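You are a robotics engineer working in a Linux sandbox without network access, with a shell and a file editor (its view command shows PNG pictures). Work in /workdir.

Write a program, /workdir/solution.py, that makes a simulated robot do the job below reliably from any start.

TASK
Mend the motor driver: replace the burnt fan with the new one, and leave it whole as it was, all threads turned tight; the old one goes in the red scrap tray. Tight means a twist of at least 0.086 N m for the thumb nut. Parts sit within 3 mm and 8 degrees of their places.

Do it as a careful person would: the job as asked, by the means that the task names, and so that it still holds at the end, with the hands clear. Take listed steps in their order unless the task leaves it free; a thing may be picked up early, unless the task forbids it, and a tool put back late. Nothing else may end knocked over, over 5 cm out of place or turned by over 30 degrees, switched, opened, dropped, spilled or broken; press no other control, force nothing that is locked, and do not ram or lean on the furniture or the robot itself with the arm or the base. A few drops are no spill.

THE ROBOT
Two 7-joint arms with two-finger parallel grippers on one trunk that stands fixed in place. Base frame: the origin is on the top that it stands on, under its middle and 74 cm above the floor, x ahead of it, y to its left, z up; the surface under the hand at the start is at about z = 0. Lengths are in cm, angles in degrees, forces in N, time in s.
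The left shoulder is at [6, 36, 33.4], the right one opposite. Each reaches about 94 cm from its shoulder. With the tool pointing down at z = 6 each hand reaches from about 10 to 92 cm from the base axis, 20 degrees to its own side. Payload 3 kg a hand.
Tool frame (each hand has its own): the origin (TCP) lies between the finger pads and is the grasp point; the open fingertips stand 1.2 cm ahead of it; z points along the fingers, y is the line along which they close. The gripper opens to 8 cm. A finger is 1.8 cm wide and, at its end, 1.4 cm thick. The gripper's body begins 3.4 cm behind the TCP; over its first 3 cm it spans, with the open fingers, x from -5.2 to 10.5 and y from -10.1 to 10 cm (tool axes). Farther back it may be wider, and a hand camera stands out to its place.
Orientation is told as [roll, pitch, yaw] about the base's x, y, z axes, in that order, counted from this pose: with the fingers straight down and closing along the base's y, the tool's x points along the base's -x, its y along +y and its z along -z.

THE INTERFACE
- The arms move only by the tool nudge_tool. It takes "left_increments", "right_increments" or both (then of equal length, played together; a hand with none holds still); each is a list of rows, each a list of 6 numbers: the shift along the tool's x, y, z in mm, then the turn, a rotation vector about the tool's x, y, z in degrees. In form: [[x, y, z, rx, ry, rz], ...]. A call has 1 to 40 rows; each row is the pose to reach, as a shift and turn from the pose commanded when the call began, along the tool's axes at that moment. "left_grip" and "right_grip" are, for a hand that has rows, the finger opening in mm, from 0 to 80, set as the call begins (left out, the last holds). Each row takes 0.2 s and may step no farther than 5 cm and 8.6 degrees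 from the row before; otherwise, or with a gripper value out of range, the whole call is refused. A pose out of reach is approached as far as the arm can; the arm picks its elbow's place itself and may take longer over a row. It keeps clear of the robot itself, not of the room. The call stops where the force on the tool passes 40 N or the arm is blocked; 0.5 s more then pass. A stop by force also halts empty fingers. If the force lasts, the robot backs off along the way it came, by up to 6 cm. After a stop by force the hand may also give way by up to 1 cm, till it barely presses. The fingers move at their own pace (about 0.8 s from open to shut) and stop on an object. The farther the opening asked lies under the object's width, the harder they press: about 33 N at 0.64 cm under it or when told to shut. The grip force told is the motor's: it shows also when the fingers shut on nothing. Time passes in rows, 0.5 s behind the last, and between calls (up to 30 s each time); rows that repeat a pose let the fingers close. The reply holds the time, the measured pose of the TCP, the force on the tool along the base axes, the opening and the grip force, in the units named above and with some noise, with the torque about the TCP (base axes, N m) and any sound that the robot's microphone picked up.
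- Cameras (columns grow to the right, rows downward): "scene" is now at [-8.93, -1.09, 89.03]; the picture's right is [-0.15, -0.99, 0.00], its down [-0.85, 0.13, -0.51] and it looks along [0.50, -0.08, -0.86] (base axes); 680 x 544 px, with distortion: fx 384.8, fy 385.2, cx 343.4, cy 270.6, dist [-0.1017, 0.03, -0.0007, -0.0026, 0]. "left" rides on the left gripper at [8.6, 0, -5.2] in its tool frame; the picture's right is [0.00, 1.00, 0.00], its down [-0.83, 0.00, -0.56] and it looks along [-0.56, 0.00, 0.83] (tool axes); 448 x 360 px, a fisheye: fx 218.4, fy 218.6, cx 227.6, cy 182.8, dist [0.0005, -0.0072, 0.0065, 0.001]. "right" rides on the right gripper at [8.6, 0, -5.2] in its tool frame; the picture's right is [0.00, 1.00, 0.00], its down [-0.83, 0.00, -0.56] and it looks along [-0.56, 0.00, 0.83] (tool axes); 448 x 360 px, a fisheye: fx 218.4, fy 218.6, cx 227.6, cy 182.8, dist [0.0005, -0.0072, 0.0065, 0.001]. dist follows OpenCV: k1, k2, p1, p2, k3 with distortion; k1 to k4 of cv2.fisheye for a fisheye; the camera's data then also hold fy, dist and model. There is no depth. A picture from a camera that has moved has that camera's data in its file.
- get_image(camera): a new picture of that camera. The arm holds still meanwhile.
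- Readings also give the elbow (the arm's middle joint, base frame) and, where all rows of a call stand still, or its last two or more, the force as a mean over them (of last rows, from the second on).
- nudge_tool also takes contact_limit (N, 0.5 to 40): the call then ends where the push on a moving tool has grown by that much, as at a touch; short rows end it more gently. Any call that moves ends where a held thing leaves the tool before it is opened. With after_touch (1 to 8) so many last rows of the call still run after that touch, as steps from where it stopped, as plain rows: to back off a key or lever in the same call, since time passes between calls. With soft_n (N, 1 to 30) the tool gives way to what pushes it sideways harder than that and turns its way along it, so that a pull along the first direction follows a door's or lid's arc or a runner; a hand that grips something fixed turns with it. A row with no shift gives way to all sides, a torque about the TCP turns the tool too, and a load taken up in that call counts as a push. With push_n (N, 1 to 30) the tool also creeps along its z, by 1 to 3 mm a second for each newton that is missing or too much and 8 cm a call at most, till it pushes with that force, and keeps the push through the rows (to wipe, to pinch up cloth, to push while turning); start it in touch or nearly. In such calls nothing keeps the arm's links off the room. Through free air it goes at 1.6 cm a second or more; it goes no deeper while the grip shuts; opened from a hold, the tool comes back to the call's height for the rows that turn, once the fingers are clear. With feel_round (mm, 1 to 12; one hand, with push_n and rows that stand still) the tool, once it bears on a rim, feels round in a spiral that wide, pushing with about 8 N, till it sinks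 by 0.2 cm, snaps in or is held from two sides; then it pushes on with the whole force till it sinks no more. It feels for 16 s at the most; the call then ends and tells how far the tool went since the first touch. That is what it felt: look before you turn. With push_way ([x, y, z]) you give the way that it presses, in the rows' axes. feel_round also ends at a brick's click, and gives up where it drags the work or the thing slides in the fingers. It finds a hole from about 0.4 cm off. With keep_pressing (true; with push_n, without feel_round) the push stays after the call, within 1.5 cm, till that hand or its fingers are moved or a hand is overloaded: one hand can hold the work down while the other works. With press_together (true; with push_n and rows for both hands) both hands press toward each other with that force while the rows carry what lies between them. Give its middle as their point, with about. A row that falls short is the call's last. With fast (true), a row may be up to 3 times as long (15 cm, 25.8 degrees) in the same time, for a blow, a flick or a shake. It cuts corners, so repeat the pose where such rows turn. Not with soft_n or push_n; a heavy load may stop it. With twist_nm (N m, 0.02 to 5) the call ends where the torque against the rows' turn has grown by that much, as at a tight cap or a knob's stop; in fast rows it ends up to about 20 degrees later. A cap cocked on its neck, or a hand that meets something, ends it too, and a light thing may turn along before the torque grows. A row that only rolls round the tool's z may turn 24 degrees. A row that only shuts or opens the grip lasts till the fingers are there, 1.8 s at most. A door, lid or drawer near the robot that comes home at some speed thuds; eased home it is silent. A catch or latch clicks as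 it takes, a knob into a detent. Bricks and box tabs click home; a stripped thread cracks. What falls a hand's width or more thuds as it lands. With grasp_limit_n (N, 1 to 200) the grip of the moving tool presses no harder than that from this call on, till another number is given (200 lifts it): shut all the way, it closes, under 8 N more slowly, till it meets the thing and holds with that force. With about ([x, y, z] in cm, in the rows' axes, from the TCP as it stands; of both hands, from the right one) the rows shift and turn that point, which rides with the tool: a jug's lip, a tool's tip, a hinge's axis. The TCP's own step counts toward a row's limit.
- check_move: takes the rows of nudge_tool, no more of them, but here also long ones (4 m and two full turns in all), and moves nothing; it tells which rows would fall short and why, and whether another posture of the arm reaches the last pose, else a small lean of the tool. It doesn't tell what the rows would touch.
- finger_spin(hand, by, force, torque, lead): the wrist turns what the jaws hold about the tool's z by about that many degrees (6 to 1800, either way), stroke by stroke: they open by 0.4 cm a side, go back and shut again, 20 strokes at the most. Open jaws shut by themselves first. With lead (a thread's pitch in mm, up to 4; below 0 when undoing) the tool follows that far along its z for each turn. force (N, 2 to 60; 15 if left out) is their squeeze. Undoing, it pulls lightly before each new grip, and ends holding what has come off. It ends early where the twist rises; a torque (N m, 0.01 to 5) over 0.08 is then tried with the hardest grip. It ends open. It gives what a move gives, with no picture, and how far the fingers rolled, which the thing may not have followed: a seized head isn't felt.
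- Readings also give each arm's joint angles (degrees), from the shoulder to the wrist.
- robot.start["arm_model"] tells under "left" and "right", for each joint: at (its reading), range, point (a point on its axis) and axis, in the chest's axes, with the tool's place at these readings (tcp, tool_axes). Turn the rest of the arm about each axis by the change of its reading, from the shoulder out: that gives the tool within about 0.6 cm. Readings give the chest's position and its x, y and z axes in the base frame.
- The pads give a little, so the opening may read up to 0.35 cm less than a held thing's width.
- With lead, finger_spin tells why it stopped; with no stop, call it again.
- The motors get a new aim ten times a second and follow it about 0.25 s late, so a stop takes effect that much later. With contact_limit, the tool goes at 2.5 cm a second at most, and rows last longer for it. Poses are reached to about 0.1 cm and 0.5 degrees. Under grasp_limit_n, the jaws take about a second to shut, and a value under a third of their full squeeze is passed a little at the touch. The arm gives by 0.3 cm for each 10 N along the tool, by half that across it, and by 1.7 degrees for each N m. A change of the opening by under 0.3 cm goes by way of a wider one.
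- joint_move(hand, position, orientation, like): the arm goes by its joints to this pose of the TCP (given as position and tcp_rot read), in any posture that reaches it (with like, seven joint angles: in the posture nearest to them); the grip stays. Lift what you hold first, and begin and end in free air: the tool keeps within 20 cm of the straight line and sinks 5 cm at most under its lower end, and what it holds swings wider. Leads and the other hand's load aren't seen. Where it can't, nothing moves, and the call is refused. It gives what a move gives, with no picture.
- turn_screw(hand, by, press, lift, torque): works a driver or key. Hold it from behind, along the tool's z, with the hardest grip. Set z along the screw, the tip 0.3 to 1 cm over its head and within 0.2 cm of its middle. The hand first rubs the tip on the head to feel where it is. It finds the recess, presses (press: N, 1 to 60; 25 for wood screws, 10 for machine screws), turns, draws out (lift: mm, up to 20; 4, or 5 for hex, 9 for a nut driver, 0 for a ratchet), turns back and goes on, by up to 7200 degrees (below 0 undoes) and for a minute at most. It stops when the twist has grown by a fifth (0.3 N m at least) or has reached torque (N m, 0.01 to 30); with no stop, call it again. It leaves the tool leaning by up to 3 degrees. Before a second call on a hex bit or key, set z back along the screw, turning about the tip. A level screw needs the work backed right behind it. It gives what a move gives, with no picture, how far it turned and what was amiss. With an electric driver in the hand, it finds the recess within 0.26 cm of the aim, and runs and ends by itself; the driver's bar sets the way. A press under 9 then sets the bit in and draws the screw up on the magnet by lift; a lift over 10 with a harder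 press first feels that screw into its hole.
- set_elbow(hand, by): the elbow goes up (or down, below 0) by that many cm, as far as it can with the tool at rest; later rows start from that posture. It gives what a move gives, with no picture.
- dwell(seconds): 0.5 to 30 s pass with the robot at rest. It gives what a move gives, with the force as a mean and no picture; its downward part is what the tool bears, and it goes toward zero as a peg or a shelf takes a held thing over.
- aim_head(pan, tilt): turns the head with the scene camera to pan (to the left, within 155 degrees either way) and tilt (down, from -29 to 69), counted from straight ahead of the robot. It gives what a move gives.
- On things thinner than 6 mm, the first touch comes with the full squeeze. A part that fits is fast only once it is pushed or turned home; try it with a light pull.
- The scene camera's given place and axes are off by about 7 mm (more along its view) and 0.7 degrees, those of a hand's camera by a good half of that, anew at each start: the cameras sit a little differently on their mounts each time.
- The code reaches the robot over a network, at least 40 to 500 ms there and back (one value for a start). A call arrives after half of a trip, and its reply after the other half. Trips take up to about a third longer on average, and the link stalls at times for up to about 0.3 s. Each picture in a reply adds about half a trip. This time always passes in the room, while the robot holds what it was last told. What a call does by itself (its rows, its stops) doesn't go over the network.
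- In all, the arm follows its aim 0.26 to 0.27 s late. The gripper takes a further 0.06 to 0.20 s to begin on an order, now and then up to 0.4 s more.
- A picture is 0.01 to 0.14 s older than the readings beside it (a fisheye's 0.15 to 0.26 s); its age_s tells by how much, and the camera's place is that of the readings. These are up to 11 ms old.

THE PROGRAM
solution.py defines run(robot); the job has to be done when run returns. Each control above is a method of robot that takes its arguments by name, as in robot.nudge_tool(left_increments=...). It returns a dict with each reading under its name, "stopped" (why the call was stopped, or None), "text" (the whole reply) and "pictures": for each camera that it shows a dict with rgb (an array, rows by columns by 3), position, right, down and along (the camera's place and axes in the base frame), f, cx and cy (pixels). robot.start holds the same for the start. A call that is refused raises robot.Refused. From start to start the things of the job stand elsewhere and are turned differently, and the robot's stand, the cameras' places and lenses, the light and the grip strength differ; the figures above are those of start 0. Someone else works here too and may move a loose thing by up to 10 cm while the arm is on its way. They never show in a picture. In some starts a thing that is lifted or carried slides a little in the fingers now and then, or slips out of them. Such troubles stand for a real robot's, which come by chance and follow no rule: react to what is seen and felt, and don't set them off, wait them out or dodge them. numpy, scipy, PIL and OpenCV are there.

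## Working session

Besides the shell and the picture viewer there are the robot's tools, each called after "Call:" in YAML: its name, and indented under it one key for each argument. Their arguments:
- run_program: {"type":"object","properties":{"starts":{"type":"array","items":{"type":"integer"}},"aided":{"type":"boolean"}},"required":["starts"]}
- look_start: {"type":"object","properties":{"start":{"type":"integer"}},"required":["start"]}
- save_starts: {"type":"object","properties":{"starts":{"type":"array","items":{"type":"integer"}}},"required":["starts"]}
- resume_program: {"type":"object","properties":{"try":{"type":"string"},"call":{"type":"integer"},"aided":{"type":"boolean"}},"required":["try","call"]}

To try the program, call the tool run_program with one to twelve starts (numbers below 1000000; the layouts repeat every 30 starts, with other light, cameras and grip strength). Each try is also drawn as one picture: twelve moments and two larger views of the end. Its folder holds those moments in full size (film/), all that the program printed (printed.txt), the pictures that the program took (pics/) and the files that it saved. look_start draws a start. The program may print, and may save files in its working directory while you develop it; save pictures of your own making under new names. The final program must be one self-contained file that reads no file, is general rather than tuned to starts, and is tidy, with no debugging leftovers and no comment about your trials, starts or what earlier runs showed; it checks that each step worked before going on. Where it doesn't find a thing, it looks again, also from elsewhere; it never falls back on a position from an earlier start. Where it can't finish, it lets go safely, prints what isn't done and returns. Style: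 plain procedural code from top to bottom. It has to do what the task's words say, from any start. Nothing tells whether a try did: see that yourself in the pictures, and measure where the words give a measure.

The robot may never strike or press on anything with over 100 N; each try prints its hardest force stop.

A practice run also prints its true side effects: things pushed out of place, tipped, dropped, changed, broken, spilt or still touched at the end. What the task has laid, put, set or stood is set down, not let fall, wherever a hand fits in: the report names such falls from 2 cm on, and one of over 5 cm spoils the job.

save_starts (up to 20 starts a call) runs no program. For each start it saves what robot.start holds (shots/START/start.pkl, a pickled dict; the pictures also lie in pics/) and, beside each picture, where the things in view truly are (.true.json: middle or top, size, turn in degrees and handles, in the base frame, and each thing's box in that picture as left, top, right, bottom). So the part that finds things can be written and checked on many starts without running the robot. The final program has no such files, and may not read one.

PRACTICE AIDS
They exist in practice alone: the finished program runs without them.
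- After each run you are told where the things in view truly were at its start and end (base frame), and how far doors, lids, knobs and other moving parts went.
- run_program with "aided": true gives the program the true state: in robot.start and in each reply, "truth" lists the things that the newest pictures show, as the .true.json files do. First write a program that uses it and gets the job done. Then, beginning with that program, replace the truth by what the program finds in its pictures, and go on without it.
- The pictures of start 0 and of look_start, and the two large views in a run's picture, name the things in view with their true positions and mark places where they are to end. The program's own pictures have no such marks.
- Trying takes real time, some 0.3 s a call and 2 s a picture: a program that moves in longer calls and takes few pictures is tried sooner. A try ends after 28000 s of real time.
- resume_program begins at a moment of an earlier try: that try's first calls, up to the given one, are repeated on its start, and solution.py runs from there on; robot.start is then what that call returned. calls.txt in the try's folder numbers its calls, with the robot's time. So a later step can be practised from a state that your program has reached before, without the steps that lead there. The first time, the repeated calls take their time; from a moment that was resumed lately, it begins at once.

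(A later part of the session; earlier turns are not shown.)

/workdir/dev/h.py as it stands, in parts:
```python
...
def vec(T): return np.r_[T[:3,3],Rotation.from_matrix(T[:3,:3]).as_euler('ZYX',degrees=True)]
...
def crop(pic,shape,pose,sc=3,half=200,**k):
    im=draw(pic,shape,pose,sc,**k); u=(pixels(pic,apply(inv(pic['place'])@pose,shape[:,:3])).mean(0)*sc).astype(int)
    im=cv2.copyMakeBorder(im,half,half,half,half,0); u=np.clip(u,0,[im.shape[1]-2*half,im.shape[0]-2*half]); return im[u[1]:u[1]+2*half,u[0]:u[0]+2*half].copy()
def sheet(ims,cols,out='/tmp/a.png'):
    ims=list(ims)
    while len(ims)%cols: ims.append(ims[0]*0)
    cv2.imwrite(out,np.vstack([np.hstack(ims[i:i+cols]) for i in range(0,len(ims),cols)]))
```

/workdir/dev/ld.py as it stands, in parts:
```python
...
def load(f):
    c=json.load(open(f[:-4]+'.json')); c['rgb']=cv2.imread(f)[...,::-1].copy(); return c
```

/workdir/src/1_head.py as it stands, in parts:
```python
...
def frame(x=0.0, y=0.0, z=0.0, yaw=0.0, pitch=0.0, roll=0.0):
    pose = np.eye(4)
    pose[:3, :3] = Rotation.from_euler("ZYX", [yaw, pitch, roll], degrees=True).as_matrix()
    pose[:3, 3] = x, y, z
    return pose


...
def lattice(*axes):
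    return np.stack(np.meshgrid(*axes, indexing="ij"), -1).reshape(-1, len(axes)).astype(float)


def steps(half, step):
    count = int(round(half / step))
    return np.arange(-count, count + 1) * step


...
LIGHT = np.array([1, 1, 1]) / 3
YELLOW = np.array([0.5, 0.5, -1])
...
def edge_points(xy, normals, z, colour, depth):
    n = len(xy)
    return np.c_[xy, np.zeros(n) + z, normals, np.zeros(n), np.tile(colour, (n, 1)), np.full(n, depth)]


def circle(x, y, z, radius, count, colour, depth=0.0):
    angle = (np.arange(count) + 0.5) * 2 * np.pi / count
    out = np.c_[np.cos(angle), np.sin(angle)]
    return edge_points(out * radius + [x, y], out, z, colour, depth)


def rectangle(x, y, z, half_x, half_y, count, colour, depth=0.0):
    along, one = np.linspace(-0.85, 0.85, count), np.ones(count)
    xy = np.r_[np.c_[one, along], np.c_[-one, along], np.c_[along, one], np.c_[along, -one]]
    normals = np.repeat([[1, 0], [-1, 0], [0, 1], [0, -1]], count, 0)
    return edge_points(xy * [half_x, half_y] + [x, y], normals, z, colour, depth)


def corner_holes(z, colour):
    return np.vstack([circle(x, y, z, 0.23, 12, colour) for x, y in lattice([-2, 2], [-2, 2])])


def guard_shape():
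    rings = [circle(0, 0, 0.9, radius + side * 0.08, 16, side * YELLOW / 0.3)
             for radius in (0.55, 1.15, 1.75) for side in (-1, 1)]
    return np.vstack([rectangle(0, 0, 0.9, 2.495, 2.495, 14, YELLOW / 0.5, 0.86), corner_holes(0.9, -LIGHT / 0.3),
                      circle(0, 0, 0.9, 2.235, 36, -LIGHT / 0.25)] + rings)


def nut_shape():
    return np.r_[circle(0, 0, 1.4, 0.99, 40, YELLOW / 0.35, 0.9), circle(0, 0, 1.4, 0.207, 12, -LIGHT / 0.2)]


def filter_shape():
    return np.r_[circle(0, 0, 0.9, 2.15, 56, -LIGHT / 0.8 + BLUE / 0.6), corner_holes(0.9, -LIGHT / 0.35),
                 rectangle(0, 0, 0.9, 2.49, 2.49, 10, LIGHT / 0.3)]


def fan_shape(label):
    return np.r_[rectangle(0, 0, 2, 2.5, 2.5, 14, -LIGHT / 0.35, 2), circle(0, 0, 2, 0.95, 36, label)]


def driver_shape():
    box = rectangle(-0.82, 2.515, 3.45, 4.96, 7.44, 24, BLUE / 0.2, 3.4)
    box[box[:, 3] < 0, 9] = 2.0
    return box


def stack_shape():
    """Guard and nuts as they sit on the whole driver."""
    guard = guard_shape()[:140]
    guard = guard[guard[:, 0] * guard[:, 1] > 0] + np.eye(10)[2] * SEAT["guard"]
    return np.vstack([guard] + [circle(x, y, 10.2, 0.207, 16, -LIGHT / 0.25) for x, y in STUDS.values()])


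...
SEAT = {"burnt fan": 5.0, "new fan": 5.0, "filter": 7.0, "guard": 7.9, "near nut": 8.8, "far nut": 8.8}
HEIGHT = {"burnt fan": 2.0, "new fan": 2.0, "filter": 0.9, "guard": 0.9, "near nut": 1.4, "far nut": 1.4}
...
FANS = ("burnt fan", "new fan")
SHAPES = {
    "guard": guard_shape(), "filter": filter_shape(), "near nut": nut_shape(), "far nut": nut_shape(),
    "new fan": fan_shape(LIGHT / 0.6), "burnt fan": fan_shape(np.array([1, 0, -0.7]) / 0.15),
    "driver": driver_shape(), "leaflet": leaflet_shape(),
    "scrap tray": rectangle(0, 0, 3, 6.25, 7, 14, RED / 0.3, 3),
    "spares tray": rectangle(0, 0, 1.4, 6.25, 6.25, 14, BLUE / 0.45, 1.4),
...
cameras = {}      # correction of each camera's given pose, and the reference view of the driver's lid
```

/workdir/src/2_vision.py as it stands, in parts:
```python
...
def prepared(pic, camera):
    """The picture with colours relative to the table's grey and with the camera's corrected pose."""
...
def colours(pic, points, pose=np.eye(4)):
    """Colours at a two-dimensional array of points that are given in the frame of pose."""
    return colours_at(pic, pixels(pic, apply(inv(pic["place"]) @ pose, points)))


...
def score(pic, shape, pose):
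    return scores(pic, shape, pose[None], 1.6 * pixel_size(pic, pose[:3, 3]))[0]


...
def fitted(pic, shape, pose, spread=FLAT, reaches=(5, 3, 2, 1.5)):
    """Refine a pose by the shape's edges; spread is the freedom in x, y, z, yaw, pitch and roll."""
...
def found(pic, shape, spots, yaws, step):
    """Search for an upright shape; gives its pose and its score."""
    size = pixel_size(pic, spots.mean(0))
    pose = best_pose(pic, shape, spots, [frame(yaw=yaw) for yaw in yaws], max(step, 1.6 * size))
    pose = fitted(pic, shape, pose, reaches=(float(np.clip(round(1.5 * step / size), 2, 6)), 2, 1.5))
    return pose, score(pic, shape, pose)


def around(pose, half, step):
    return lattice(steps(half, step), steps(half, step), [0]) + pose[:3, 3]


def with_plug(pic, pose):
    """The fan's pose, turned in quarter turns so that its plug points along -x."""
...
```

```bash
cd /workdir && cat dev/lay.py dev/ld.py dev/mont.py; python3 - <<'E'
exec(open('dev/h.py').read())
cameras.update(pickle.load(open('dev/cam0.pkl','rb')))
ims=[]
def ortho(p,T,z,half=3.6,res=0.02):
    g=lattice(steps(half,res),steps(half,res),[z]); n=int(np.sqrt(len(g)))
    c=np.nan_to_num(colours(p,g.reshape(n,n,3),T))
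    return np.clip(c[::-1,::-1,::-1]*110,0,255).astype(np.uint8)
for f,name,c,z in (('008/092','guard',(40.1,32.6),0),('008/069','guard',(27.1,-3.7),7.9),('008/095','filter',(27.1,-3.7),7),('004/031','new fan',(21.6,12),0),('008/122','burnt fan',(27.1,-3.7),5),('008/126','burnt fan',(27.1,-3.7),5),('008/150','burnt fan',(26.2,-28.9),0.4),('009/237','new fan',(27.1,-3.7),5)):
    p=prepared(load('runs/%s_start0/pics/%s_left.png'%tuple(f.split('/'))),'left'); S=SHAPES[name]
    T=frame(*c,z)
    if name!='burnt fan': T,s=found(p,S,around(frame(*c,z),3,0.25),range(-45,45,9),0.25)
    ims.append(ortho(p,T,HEIGHT[name]))
sheet(ims,4)
E
```

```text
import json,numpy as np,glob
def lay(s):
    T={}
    for c in ('left','right','scene'):
        T.update({t['name']:t for t in json.load(open(f'/workdir/shots/{s}/pics/000_{c}.true.json'))['things']})
    f=T['new fan']; a=np.radians(f['yaw']-90)
    T['hub']=np.array(f['centre'])-0.4*np.array([np.cos(a),np.sin(a),0]); T['plug']=(f['yaw']-90+180)%360-180
    T['stack']=np.array(T['fan guard']['centre'][:2])
    return T
if __name__=='__main__':
  for s in range(40):
    T=lay(s)
    b=T.get('spares tray',dict(centre=[0,0],yaw=None));c=T['red scrap tray'];l=T['motor driver leaflet']
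    h=T['hub'][:2]
    print(s,'stack',T['stack'],T['fan guard']['yaw'],'fan',T['hub'].round(1),'plug',T['plug'],'dL %.0f dR %.0f'%(np.hypot(*(h-[6,36])),np.hypot(*(h-[6,-36]))),'blue',b['centre'][:2],b['yaw'],'red',c['top'][:2],c['yaw'],'leaf',l['centre'][:2],l['yaw'])
import json,cv2,numpy as np,glob
def load(f):
    c=json.load(open(f[:-4]+'.json')); c['rgb']=cv2.imread(f)[...,::-1].copy(); return c
import sys, cv2, numpy as np
# usage: mont.py out cols scale [crop x0,y0,x1,y1|-] files...
out,cols,sc,crop=sys.argv[1],int(sys.argv[2]),float(sys.argv[3]),sys.argv[4]
ims=[]
for f in sys.argv[5:]:
    im=cv2.imread(f)
    if crop!='-':
        x0,y0,x1,y1=map(int,crop.split(',')); im=im[y0:y1,x0:x1]
    im=cv2.resize(im,None,fx=sc,fy=sc,interpolation=cv2.INTER_CUBIC if sc>=1 else cv2.INTER_AREA)
    if ims: im=cv2.resize(im,ims[0].shape[1::-1])
    p=f.split('/'); lab=(p[-3][:3]+'/' if len(p)>2 else '')+p[-1][:-4]
    cv2.putText(im,lab,(4,16),0,0.5,(0,255,255),1); ims.append(im)
while len(ims)%cols: ims.append(ims[0]*0)
cv2.imwrite(out,np.vstack([np.hstack(ims[i:i+cols]) for i in range(0,len(ims),cols)]))
```

View /tmp/a.png

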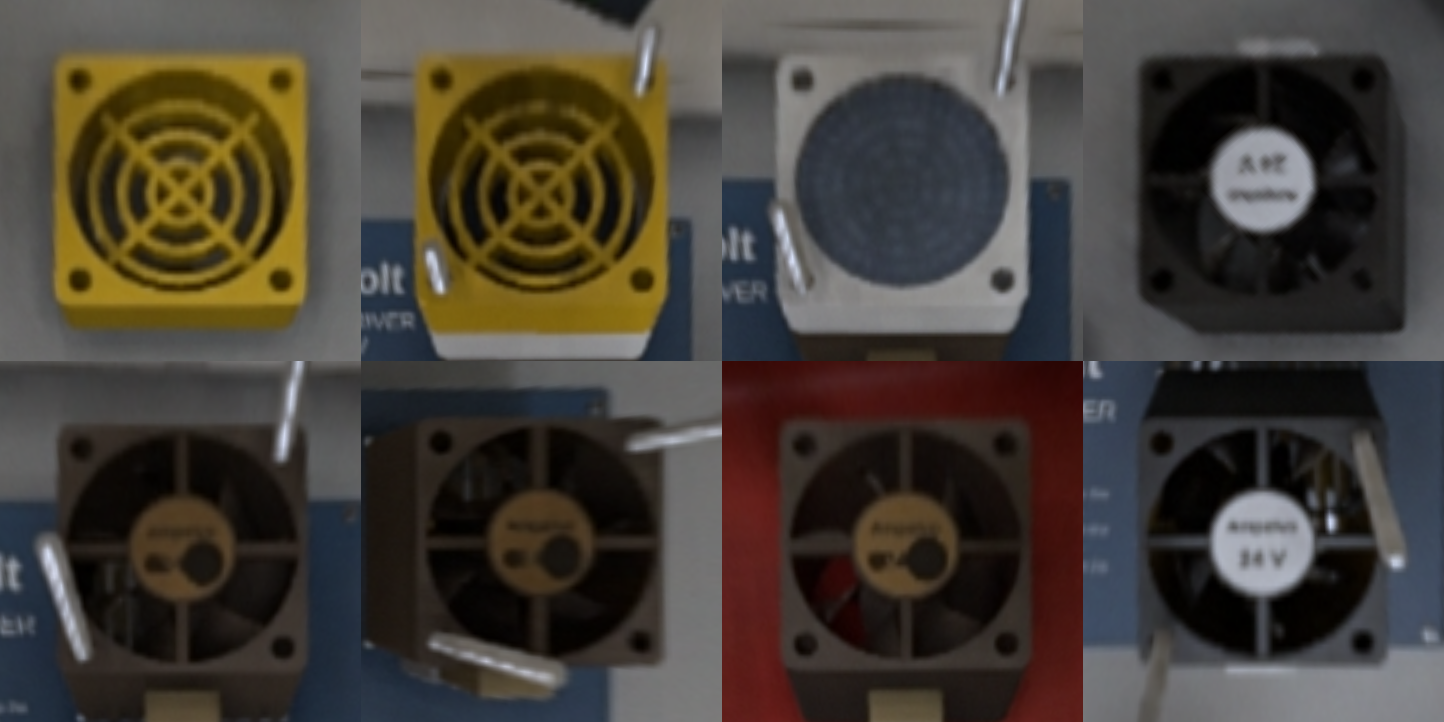

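View /workdir/start0/pics/000_scene.png

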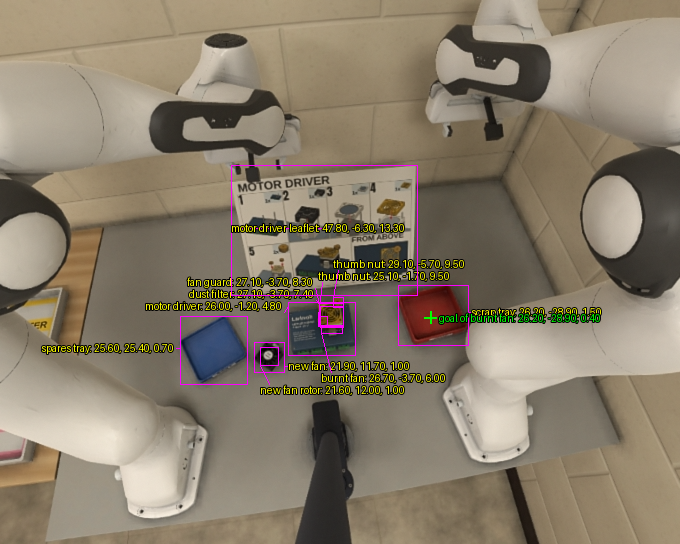

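```bash
cd /workdir && python3 dev/mont.py /tmp/a.png 2 1 - runs/014_start{2,7,10,24}/pics/006_scene.png; ls runs/015_start24/pics; python3 dev/lay.py | head -30 | cut -c1-200; python3 - <<'E'
import pickle
s=pickle.load(open('/workdir/shots/0/start.pkl','rb')); print(s.keys()); print(s['arm_model'])
E
```

```text
000_left.json
000_left.png
000_right.json
000_right.png
000_scene.json
000_scene.png
036_scene.json
036_scene.png
120_scene.json
120_scene.png
0 stack [27.1 -3.7] -90.0 fan [21.6 12.   1. ] plug -39.0 dL 29 dR 50 blue [25.6, 25.4] -65.0 red [26.2, -28.9] -84.0 leaf [47.8, -6.3] -92.0
1 stack [32.1  1.3] -90.0 fan [25.3 24.9  1.4] plug 111.0 dL 22 dR 64 blue [0, 0] None red [28.1, -23.5] -71.0 leaf [60.9, 10.5] -86.0
2 stack [32.1 -8.7] -90.0 fan [33.5  7.3  1. ] plug 92.0 dL 40 dR 51 blue [32.1, 20.3] -114.0 red [32.5, -30.7] -97.0 leaf [56.5, -17.9] -83.0
3 stack [27.1  6.3] -90.0 fan [39.3  7.4  1. ] plug -113.0 dL 44 dR 55 blue [0, 0] None red [25.3, -13.2] -122.0 leaf [55.9, 4.2] -91.0
4 stack [22.1  1.3] -90.0 fan [32.1 18.6  1. ] plug -116.0 dL 31 dR 60 blue [18.9, 22.9] -90.0 red [24.4, -20.3] -74.0 leaf [48.5, 1.0] -87.0
5 stack [32.1  6.3] -90.0 fan [37.5 23.9  1. ] plug -171.0 dL 34 dR 68 blue [25.7, 36.6] -98.0 red [27.4, -19.7] -67.0 leaf [58.6, 8.8] -100.0
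6 stack [27.1 -3.7] -90.0 fan [14.3 18.9  1. ] plug -84.0 dL 19 dR 56 blue [29.4, 25.0] -59.0 red [23.7, -21.4] -70.0 leaf [52.0, -0.5] -84.0
7 stack [27.1  6.3] -90.0 fan [20.  22.1  1. ] plug -1.0 dL 20 dR 60 blue [20.8, 34.1] -90.0 red [28.6, -22.1] -67.0 leaf [49.5, 15.5] -92.0
8 stack [27.1  6.3] -90.0 fan [12.2 22.9  1. ] plug 103.0 dL 14 dR 59 blue [29.7, 35.1] -79.0 red [23.9, -13.4] -107.0 leaf [48.7, -3.8] -92.0
9 stack [32.1  6.3] -90.0 fan [42.9 18.7  1. ] plug 158.0 dL 41 dR 66 blue [35.5, 33.6] -59.0 red [36.0, -21.2] -78.0 leaf [59.7, 14.9] -94.0
10 stack [27.1 -3.7] -90.0 fan [25.6 25.6  1.4] plug -169.0 dL 22 dR 65 blue [0, 0] None red [25.1, -22.0] -81.0 leaf [49.5, -2.1] -89.0
11 stack [27.1 -3.7] -90.0 fan [ 9.  20.7  1. ] plug -41.0 dL 16 dR 57 blue [0, 0] None red [23.5, -22.0] -62.0 leaf [49.9, 5.5] -73.0
12 stack [22.1  6.3] -90.0 fan [30.6 24.4  1. ] plug -81.0 dL 27 dR 65 blue [22.8, 33.4] -104.0 red [21.9, -23.0] -57.0 leaf [48.9, 9.6] -100.0
13 stack [32.1  6.3] -90.0 fan [41.1 35.8  1. ] plug -18.0 dL 35 dR 80 blue [27.3, 28.9] -93.0 red [28.7, -11.9] -98.0 leaf [59.9, 14.4] -94.0
14 stack [32.1  6.3] -90.0 fan [20. 10.  1.] plug 87.0 dL 30 dR 48 blue [35.3, 34.9] -105.0 red [27.6, -18.8] -101.0 leaf [56.4, -3.3] -95.0
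15 stack [32.1  1.3] -90.0 fan [41.4 23.9  1. ] plug -180.0 dL 37 dR 70 blue [0, 0] None red [29.4, -20.5] -102.0 leaf [58.9, 3.0] -82.0
16 stack [27.1  6.3] -90.0 fan [38.6 19.2  1. ] plug 35.0 dL 37 dR 64 blue [30.8, 37.0] -88.0 red [22.0, -18.4] -76.0 leaf [55.5, 6.9] -90.0
17 stack [32.1  1.3] -90.0 fan [30.6 17.9  1. ] plug -8.0 dL 31 dR 59 blue [30.7, 31.7] -95.0 red [31.0, -22.6] -84.0 leaf [51.7, -1.0] -94.0
18 stack [27.1 -3.7] -90.0 fan [35.  31.8  1. ] plug 122.0 dL 29 dR 74 blue [27.4, 26.3] -61.0 red [21.8, -29.5] -81.0 leaf [49.4, -14.7] -77.0
19 stack [32.1  6.3] -90.0 fan [33.1 22.7  1. ] plug 70.0 dL 30 dR 65 blue [36.0, 34.9] -86.0 red [30.0, -19.8] -103.0 leaf [52.0, -6.0] -89.0
20 stack [27.1 -3.7] -90.0 fan [23.7 20.9  1.4] plug -162.0 dL 23 dR 60 blue [23.8, 18.5] -61.0 red [21.8, -21.7] -86.0 leaf [47.2, -8.9] -83.0
21 stack [27.1 -3.7] -90.0 fan [24.  23.6  1.4] plug -161.0 dL 22 dR 62 blue [0, 0] None red [30.9, -25.5] -88.0 leaf [52.1, -9.1] -84.0
22 stack [27.1  6.3] -90.0 fan [38.6 11.4  1. ] plug 143.0 dL 41 dR 58 blue [0, 0] None red [31.0, -22.0] -70.0 leaf [56.1, 6.3] -89.0
23 stack [32.1  1.3] -90.0 fan [18.5 13.1  1. ] plug -172.0 dL 26 dR 51 blue [31.0, 31.7] -99.0 red [30.7, -18.5] -56.0 leaf [54.4, -9.4] -91.0
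24 stack [27.1  6.3] -90.0 fan [13.8 17.4  1. ] plug -179.0 dL 20 dR 54 blue [24.4, 31.0] -85.0 red [30.1, -21.8] -87.0 leaf [53.8, 11.1] -82.0
25 stack [32.1 -3.7] -90.0 fan [35.5 12.4  1. ] plug 3.0 dL 38 dR 57 blue [0, 0] None red [28.9, -24.7] -72.0 leaf [54.5, 2.1] -80.0
26 stack [32.1  1.3] -90.0 fan [31.8 29.3  1.4] plug 107.0 dL 27 dR 70 blue [0, 0] None red [28.2, -23.9] -95.0 leaf [52.6, 8.7] -85.0
27 stack [32.1 -8.7] -90.0 fan [42.9 10.5  1. ] plug 97.0 dL 45 dR 59 blue [0, 0] None red [36.1, -35.5] -119.0 leaf [61.1, -12.5] -87.0
28 stack [27.1  6.3] -90.0 fan [21.2 23.4  1. ] plug 165.0 dL 20 dR 61 blue [0, 0] None red [24.8, -23.0] -94.0 leaf [51.5, 8.6] -72.0
29 stack [32.1  6.3] -90.0 fan [16.  21.5  1. ] plug -22.0 dL 18 dR 58 blue [0, 0] None red [30.9, -19.3] -86.0 leaf [54.1, -5.9] -97.0
dict_keys(['stopped', 'text', 'time_s', 'left_position', 'left_tcp_rot', 'left_ft_force', 'left_ft_torque', 'left_finger_gap', 'left_finger_force', 'left_joint angles', 'left_elbow', 'right_position', 'right_tcp_rot', 'right_ft_force', 'right_ft_torque', 'right_finger_gap', 'right_finger_force', 'right_joint angles', 'right_elbow', 'chest position', 'chest axes', 'head pan, tilt', 'pictures', 'arm_model'])
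{'left': {'at': [23.2, 6.0, 6.5, 117.83, -0.81, 56.21, 30.12], 'range': [[-164.0, 164.0], [-99.0, 99.0], [-164.0, 164.0], [6.0, 174.0], [-164.0, 164.0], [-33.0, 179.0], [-209.0, 119.0]], 'point': [[6.0, 36.0, 0.0], [6.0, 36.0, 0.0], [9.04, 34.7, 31.43], [16.16, 30.63, 30.57], [47.79, 12.42, 16.07], [47.79, 12.42, 16.07], [55.41, 8.0, 5.37]], 'axis': [[0.0, 0.0, -1.0], [0.3939, 0.9192, 0.0], [-0.0961, 0.0412, -0.9945], [0.4949, 0.8689, -0.0118], [-0.7189, 0.417, 0.5561], [0.5017, 0.865, -0.0001], [0.0001, 0.0, 1.0]], 'slides': [False, False, False, False, False, False, False], 'tcp': [55.41, 8.0, -4.63], 'tool_axes': [[-1.0, 0.0, 0.0001], [0.0, 1.0, 0.0], [-0.0001, 0.0, -1.0]]}, 'right': {'at': [-3.66, -15.26, 1.53, 131.23, 0.27, 64.11, -2.37], 'range': [[-164.0, 164.0], [-99.0, 99.0], [-164.0, 164.0], [6.0, 174.0], [-164.0, 164.0], [-33.0, 179.0], [-209.0, 119.0]], 'point': [[6.0, -36.0, 0.0], [6.0, -36.0, 0.0], [-2.3, -35.47, 30.49], [5.65, -35.76, 32.66], [43.76, -37.28, 23.26], [43.76, -37.28, 23.26], [52.54, -37.66, 12.55]], 'axis': [[0.0, 0.0, 1.0], [0.0639, 0.998, 0.0], [-0.2626, 0.0168, 0.9647], [0.0381, 0.9993, -0.007], [0.8982, -0.0373, -0.4379], [0.0402, 0.9992, -0.0028], [-0.0015, -0.0027, -1.0]], 'slides': [False, False, False, False, False, False, False], 'tcp': [52.52, -37.69, 2.55], 'tool_axes': [[-1.0, -0.0013, 0.0015], [-0.0013, 1.0, -0.0027], [-0.0015, -0.0027, -1.0]]}}
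```

View /tmp/a.png

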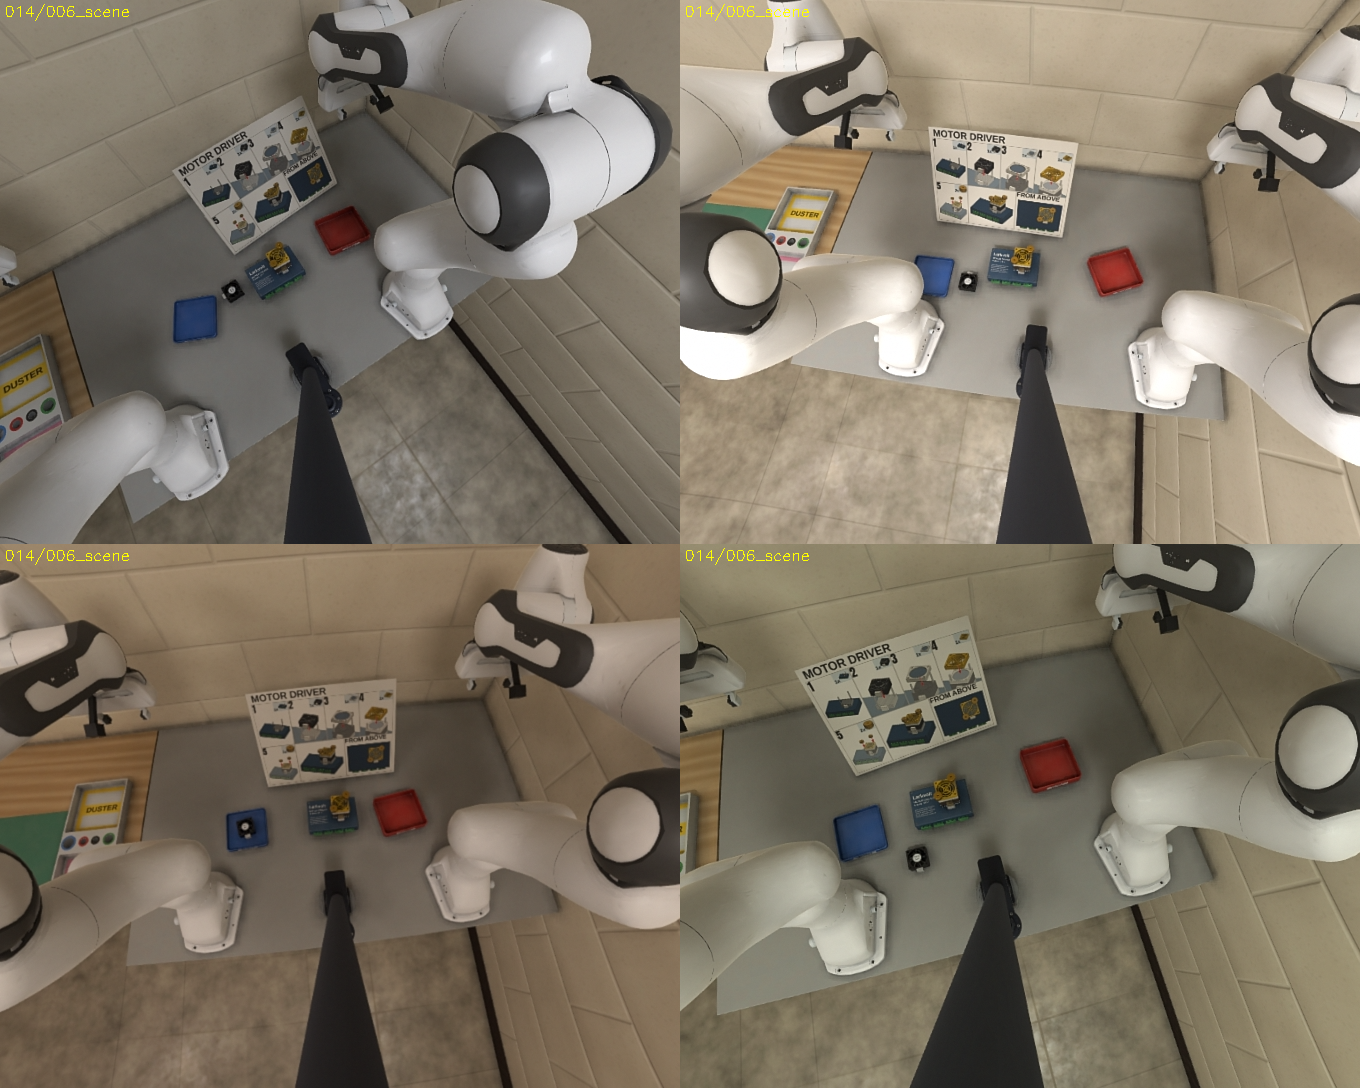

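```bash
cd /workdir && python3 - <<'E'
import re
s=open('src/1_head.py').read()
a=s.index('def guard_shape'); b=s.index('def nut_shape')
s=s[:a]+'''def guard_shape():
    return np.r_[rectangle(0, 0, 0.9, 2.495, 2.495, 14, YELLOW / 0.5, 0.86), corner_holes(0.9, -LIGHT / 0.3),
                 circle(0, 0, 0.9, 2.235, 36, -LIGHT / 0.25)]


'''+s[b:]
a=s.index('def fan_shape'); b=s.index('def driver_shape')
s=s[:a]+'''def fan_shape(label):
    return np.r_[rectangle(0, 0, 2, 2.5, 2.5, 12, -LIGHT / 0.35, 2), circle(0, 0, 2, 1.03, 36, label)]


def fan_face():
    """The opening, struts and holes of a fan, which show only from close by."""
    along = np.array([-1.9, -1.7, -1.5, 1.5, 1.7, 1.9])
    struts = [edge_points(np.c_[along, 0 * along + 0.11 * side], np.tile([0, side], (6, 1)), 2, LIGHT / 0.15, 0)
              for side in (-1, 1)]
    crossed = [strut[:, [1, 0, 2, 4, 3, 5, 6, 7, 8, 9]] for strut in struts]
    return np.vstack([circle(0, 0, 2, 2.3, 28, -LIGHT / 0.15), corner_holes(2, -LIGHT / 0.15)] + struts + crossed)


'''+s[b:]
s=s.replace("guard = guard_shape()[:140]","guard = guard_shape()")
s=s.replace('''"new fan": fan_shape(LIGHT / 0.6), "burnt fan": fan_shape(np.array([1, 0, -0.7]) / 0.15),''','''"new fan": np.r_[fan_shape(LIGHT / 0.6), fan_face()],
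    "burnt fan": np.r_[fan_shape(np.array([1, 0, -1]) / 0.25), fan_face()],''')
s=s.replace("2.15, 56","2.13, 56")
open('src/1_head.py','w').write(s)
E
cat > dev/t3.py <<'E'
exec(open('dev/h.py').read())
cameras.update(pickle.load(open('dev/cam0.pkl','rb')))
ims=[]
for f,name,c,z in (('008/092','guard',(40.1,32.6),0),('008/069','guard',(27.1,-3.7),7.9),('008/118','filter',(40,44.1),0),('008/095','filter',(27.1,-3.7),7),('008/066','near nut',(32.1,13.8),0),('009/168','new fan',(21.6,12),0),('004/031','new fan',(21.6,12),0),('004/033','new fan',(21.6,12),0),('009/237','new fan',(27.1,-3.7),5),('008/122','burnt fan',(27.1,-3.7),5),('008/126','burnt fan',(27.1,-3.7),5),('008/150','burnt fan',(26.2,-28.9),0.4)):
    p=prepared(load('runs/%s_start0/pics/%s_left.png'%tuple(f.split('/'))),'left'); S=SHAPES[name]
    t=time.time(); T,s=found(p,S,around(frame(*c,z),10,0.25),range(-45,45,9),0.25); t=time.time()-t
    if name in FANS: T=with_plug(p,T)
    T2=fitted(p,S,T,(1,1,1,5,5,5),(2,1.5))
    print(f,name,vec(T).round(2),'s %.2f t %.1f'%(s,t),'free',vec(inv(T)@T2).round(2),{n[:4]:round(float(score(p,SHAPES[n],T@frame(z=HEIGHT[name]-HEIGHT[n]))),2) for n in list(SEAT)[:5]}); ims.append(crop(p,S,T,4))
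sheet(ims,4)
E
python3 dev/t3.py
```

```text
008/092 guard [39.95 33.01 -0.    0.34  0.    0.  ] s 1.00 t 1.6 free [-0.02  0.    0.02  0.03  0.35  0.09] {'burn': 0.41, 'new ': 0.37, 'filt': 0.78, 'guar': 1.0, 'near': 0.47}
008/069 guard [27.02 -3.72  7.9   0.18 -0.    0.  ] s 0.74 t 1.6 free [-0.05  0.    0.05 -0.14  0.27 -0.04] {'burn': 0.29, 'new ': 0.26, 'filt': 0.3, 'guar': 0.74, 'near': 0.44}
008/118 filter [39.77 44.17  0.   -0.18 -0.    0.  ] s 0.97 t 1.5 free [-0.06  0.    0.07  0.1   0.3   0.22] {'burn': 0.31, 'new ': 0.31, 'filt': 0.97, 'guar': 0.59, 'near': -0.01}
008/095 filter [26.99 -3.71  7.    0.13 -0.    0.  ] s 0.69 t 1.7 free [-0.06  0.    0.06 -0.1   0.44  0.05] {'burn': 0.19, 'new ': 0.18, 'filt': 0.69, 'guar': 0.44, 'near': 0.01}
008/066 near nut [ 31.82  13.89  -0.   -47.35   0.    -0.  ] s 0.92 t 1.2 free [-0.01 -0.   -0.02 -0.    1.5  -1.01] {'burn': 0.21, 'new ': 0.05, 'filt': 0.0, 'guar': 0.01, 'near': 0.92}
009/168 new fan [ 21.59  11.96  -0.   141.1   -0.    -0.  ] s 0.93 t 1.3 free [-0.01 -0.   -0.01  0.03  0.04 -0.08] {'burn': 0.64, 'new ': 0.93, 'filt': 0.13, 'guar': 0.36, 'near': -0.19}
004/031 new fan [ 21.48  11.84  -0.   141.31  -0.     0.  ] s 0.91 t 1.2 free [-0.01  0.01 -0.01 -0.24  0.02  0.5 ] {'burn': 0.61, 'new ': 0.91, 'filt': 0.12, 'guar': 0.41, 'near': -0.21}
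004/033 new fan [ 21.58  11.95   0.   141.04  -0.    -0.  ] s 0.94 t 1.2 free [ 0.01 -0.    0.01  0.02 -0.3  -0.11] {'burn': 0.64, 'new ': 0.94, 'filt': 0.16, 'guar': 0.42, 'near': -0.22}
009/237 new fan [27.09 -3.82  5.    0.13 -0.    0.  ] s 0.71 t 1.2 free [ 0.   -0.   -0.01 -0.07 -0.28 -0.07] {'burn': 0.41, 'new ': 0.71, 'filt': 0.14, 'guar': 0.41, 'near': -0.21}
008/122 burnt fan [26.96 -3.74  5.    0.23  0.   -0.  ] s 0.61 t 1.2 free [-0.04  0.    0.03 -0.1   0.53  0.02] {'burn': 0.61, 'new ': 0.55, 'filt': 0.1, 'guar': 0.35, 'near': 0.11}
008/126 burnt fan [27.08 -3.69  5.    0.11 -0.    0.  ] s 0.62 t 1.2 free [-0.01  0.06  0.04  0.24  0.06  0.93] {'burn': 0.62, 'new ': 0.57, 'filt': 0.12, 'guar': 0.37, 'near': 0.06}
008/150 burnt fan [ 26.13 -28.97   0.4    0.27   0.     0.  ] s 0.63 t 1.3 free [-0.03  0.01  0.02  0.09  0.26  0.3 ] {'burn': 0.63, 'new ': 0.6, 'filt': 0.43, 'guar': 0.43, 'near': 0.13}
```

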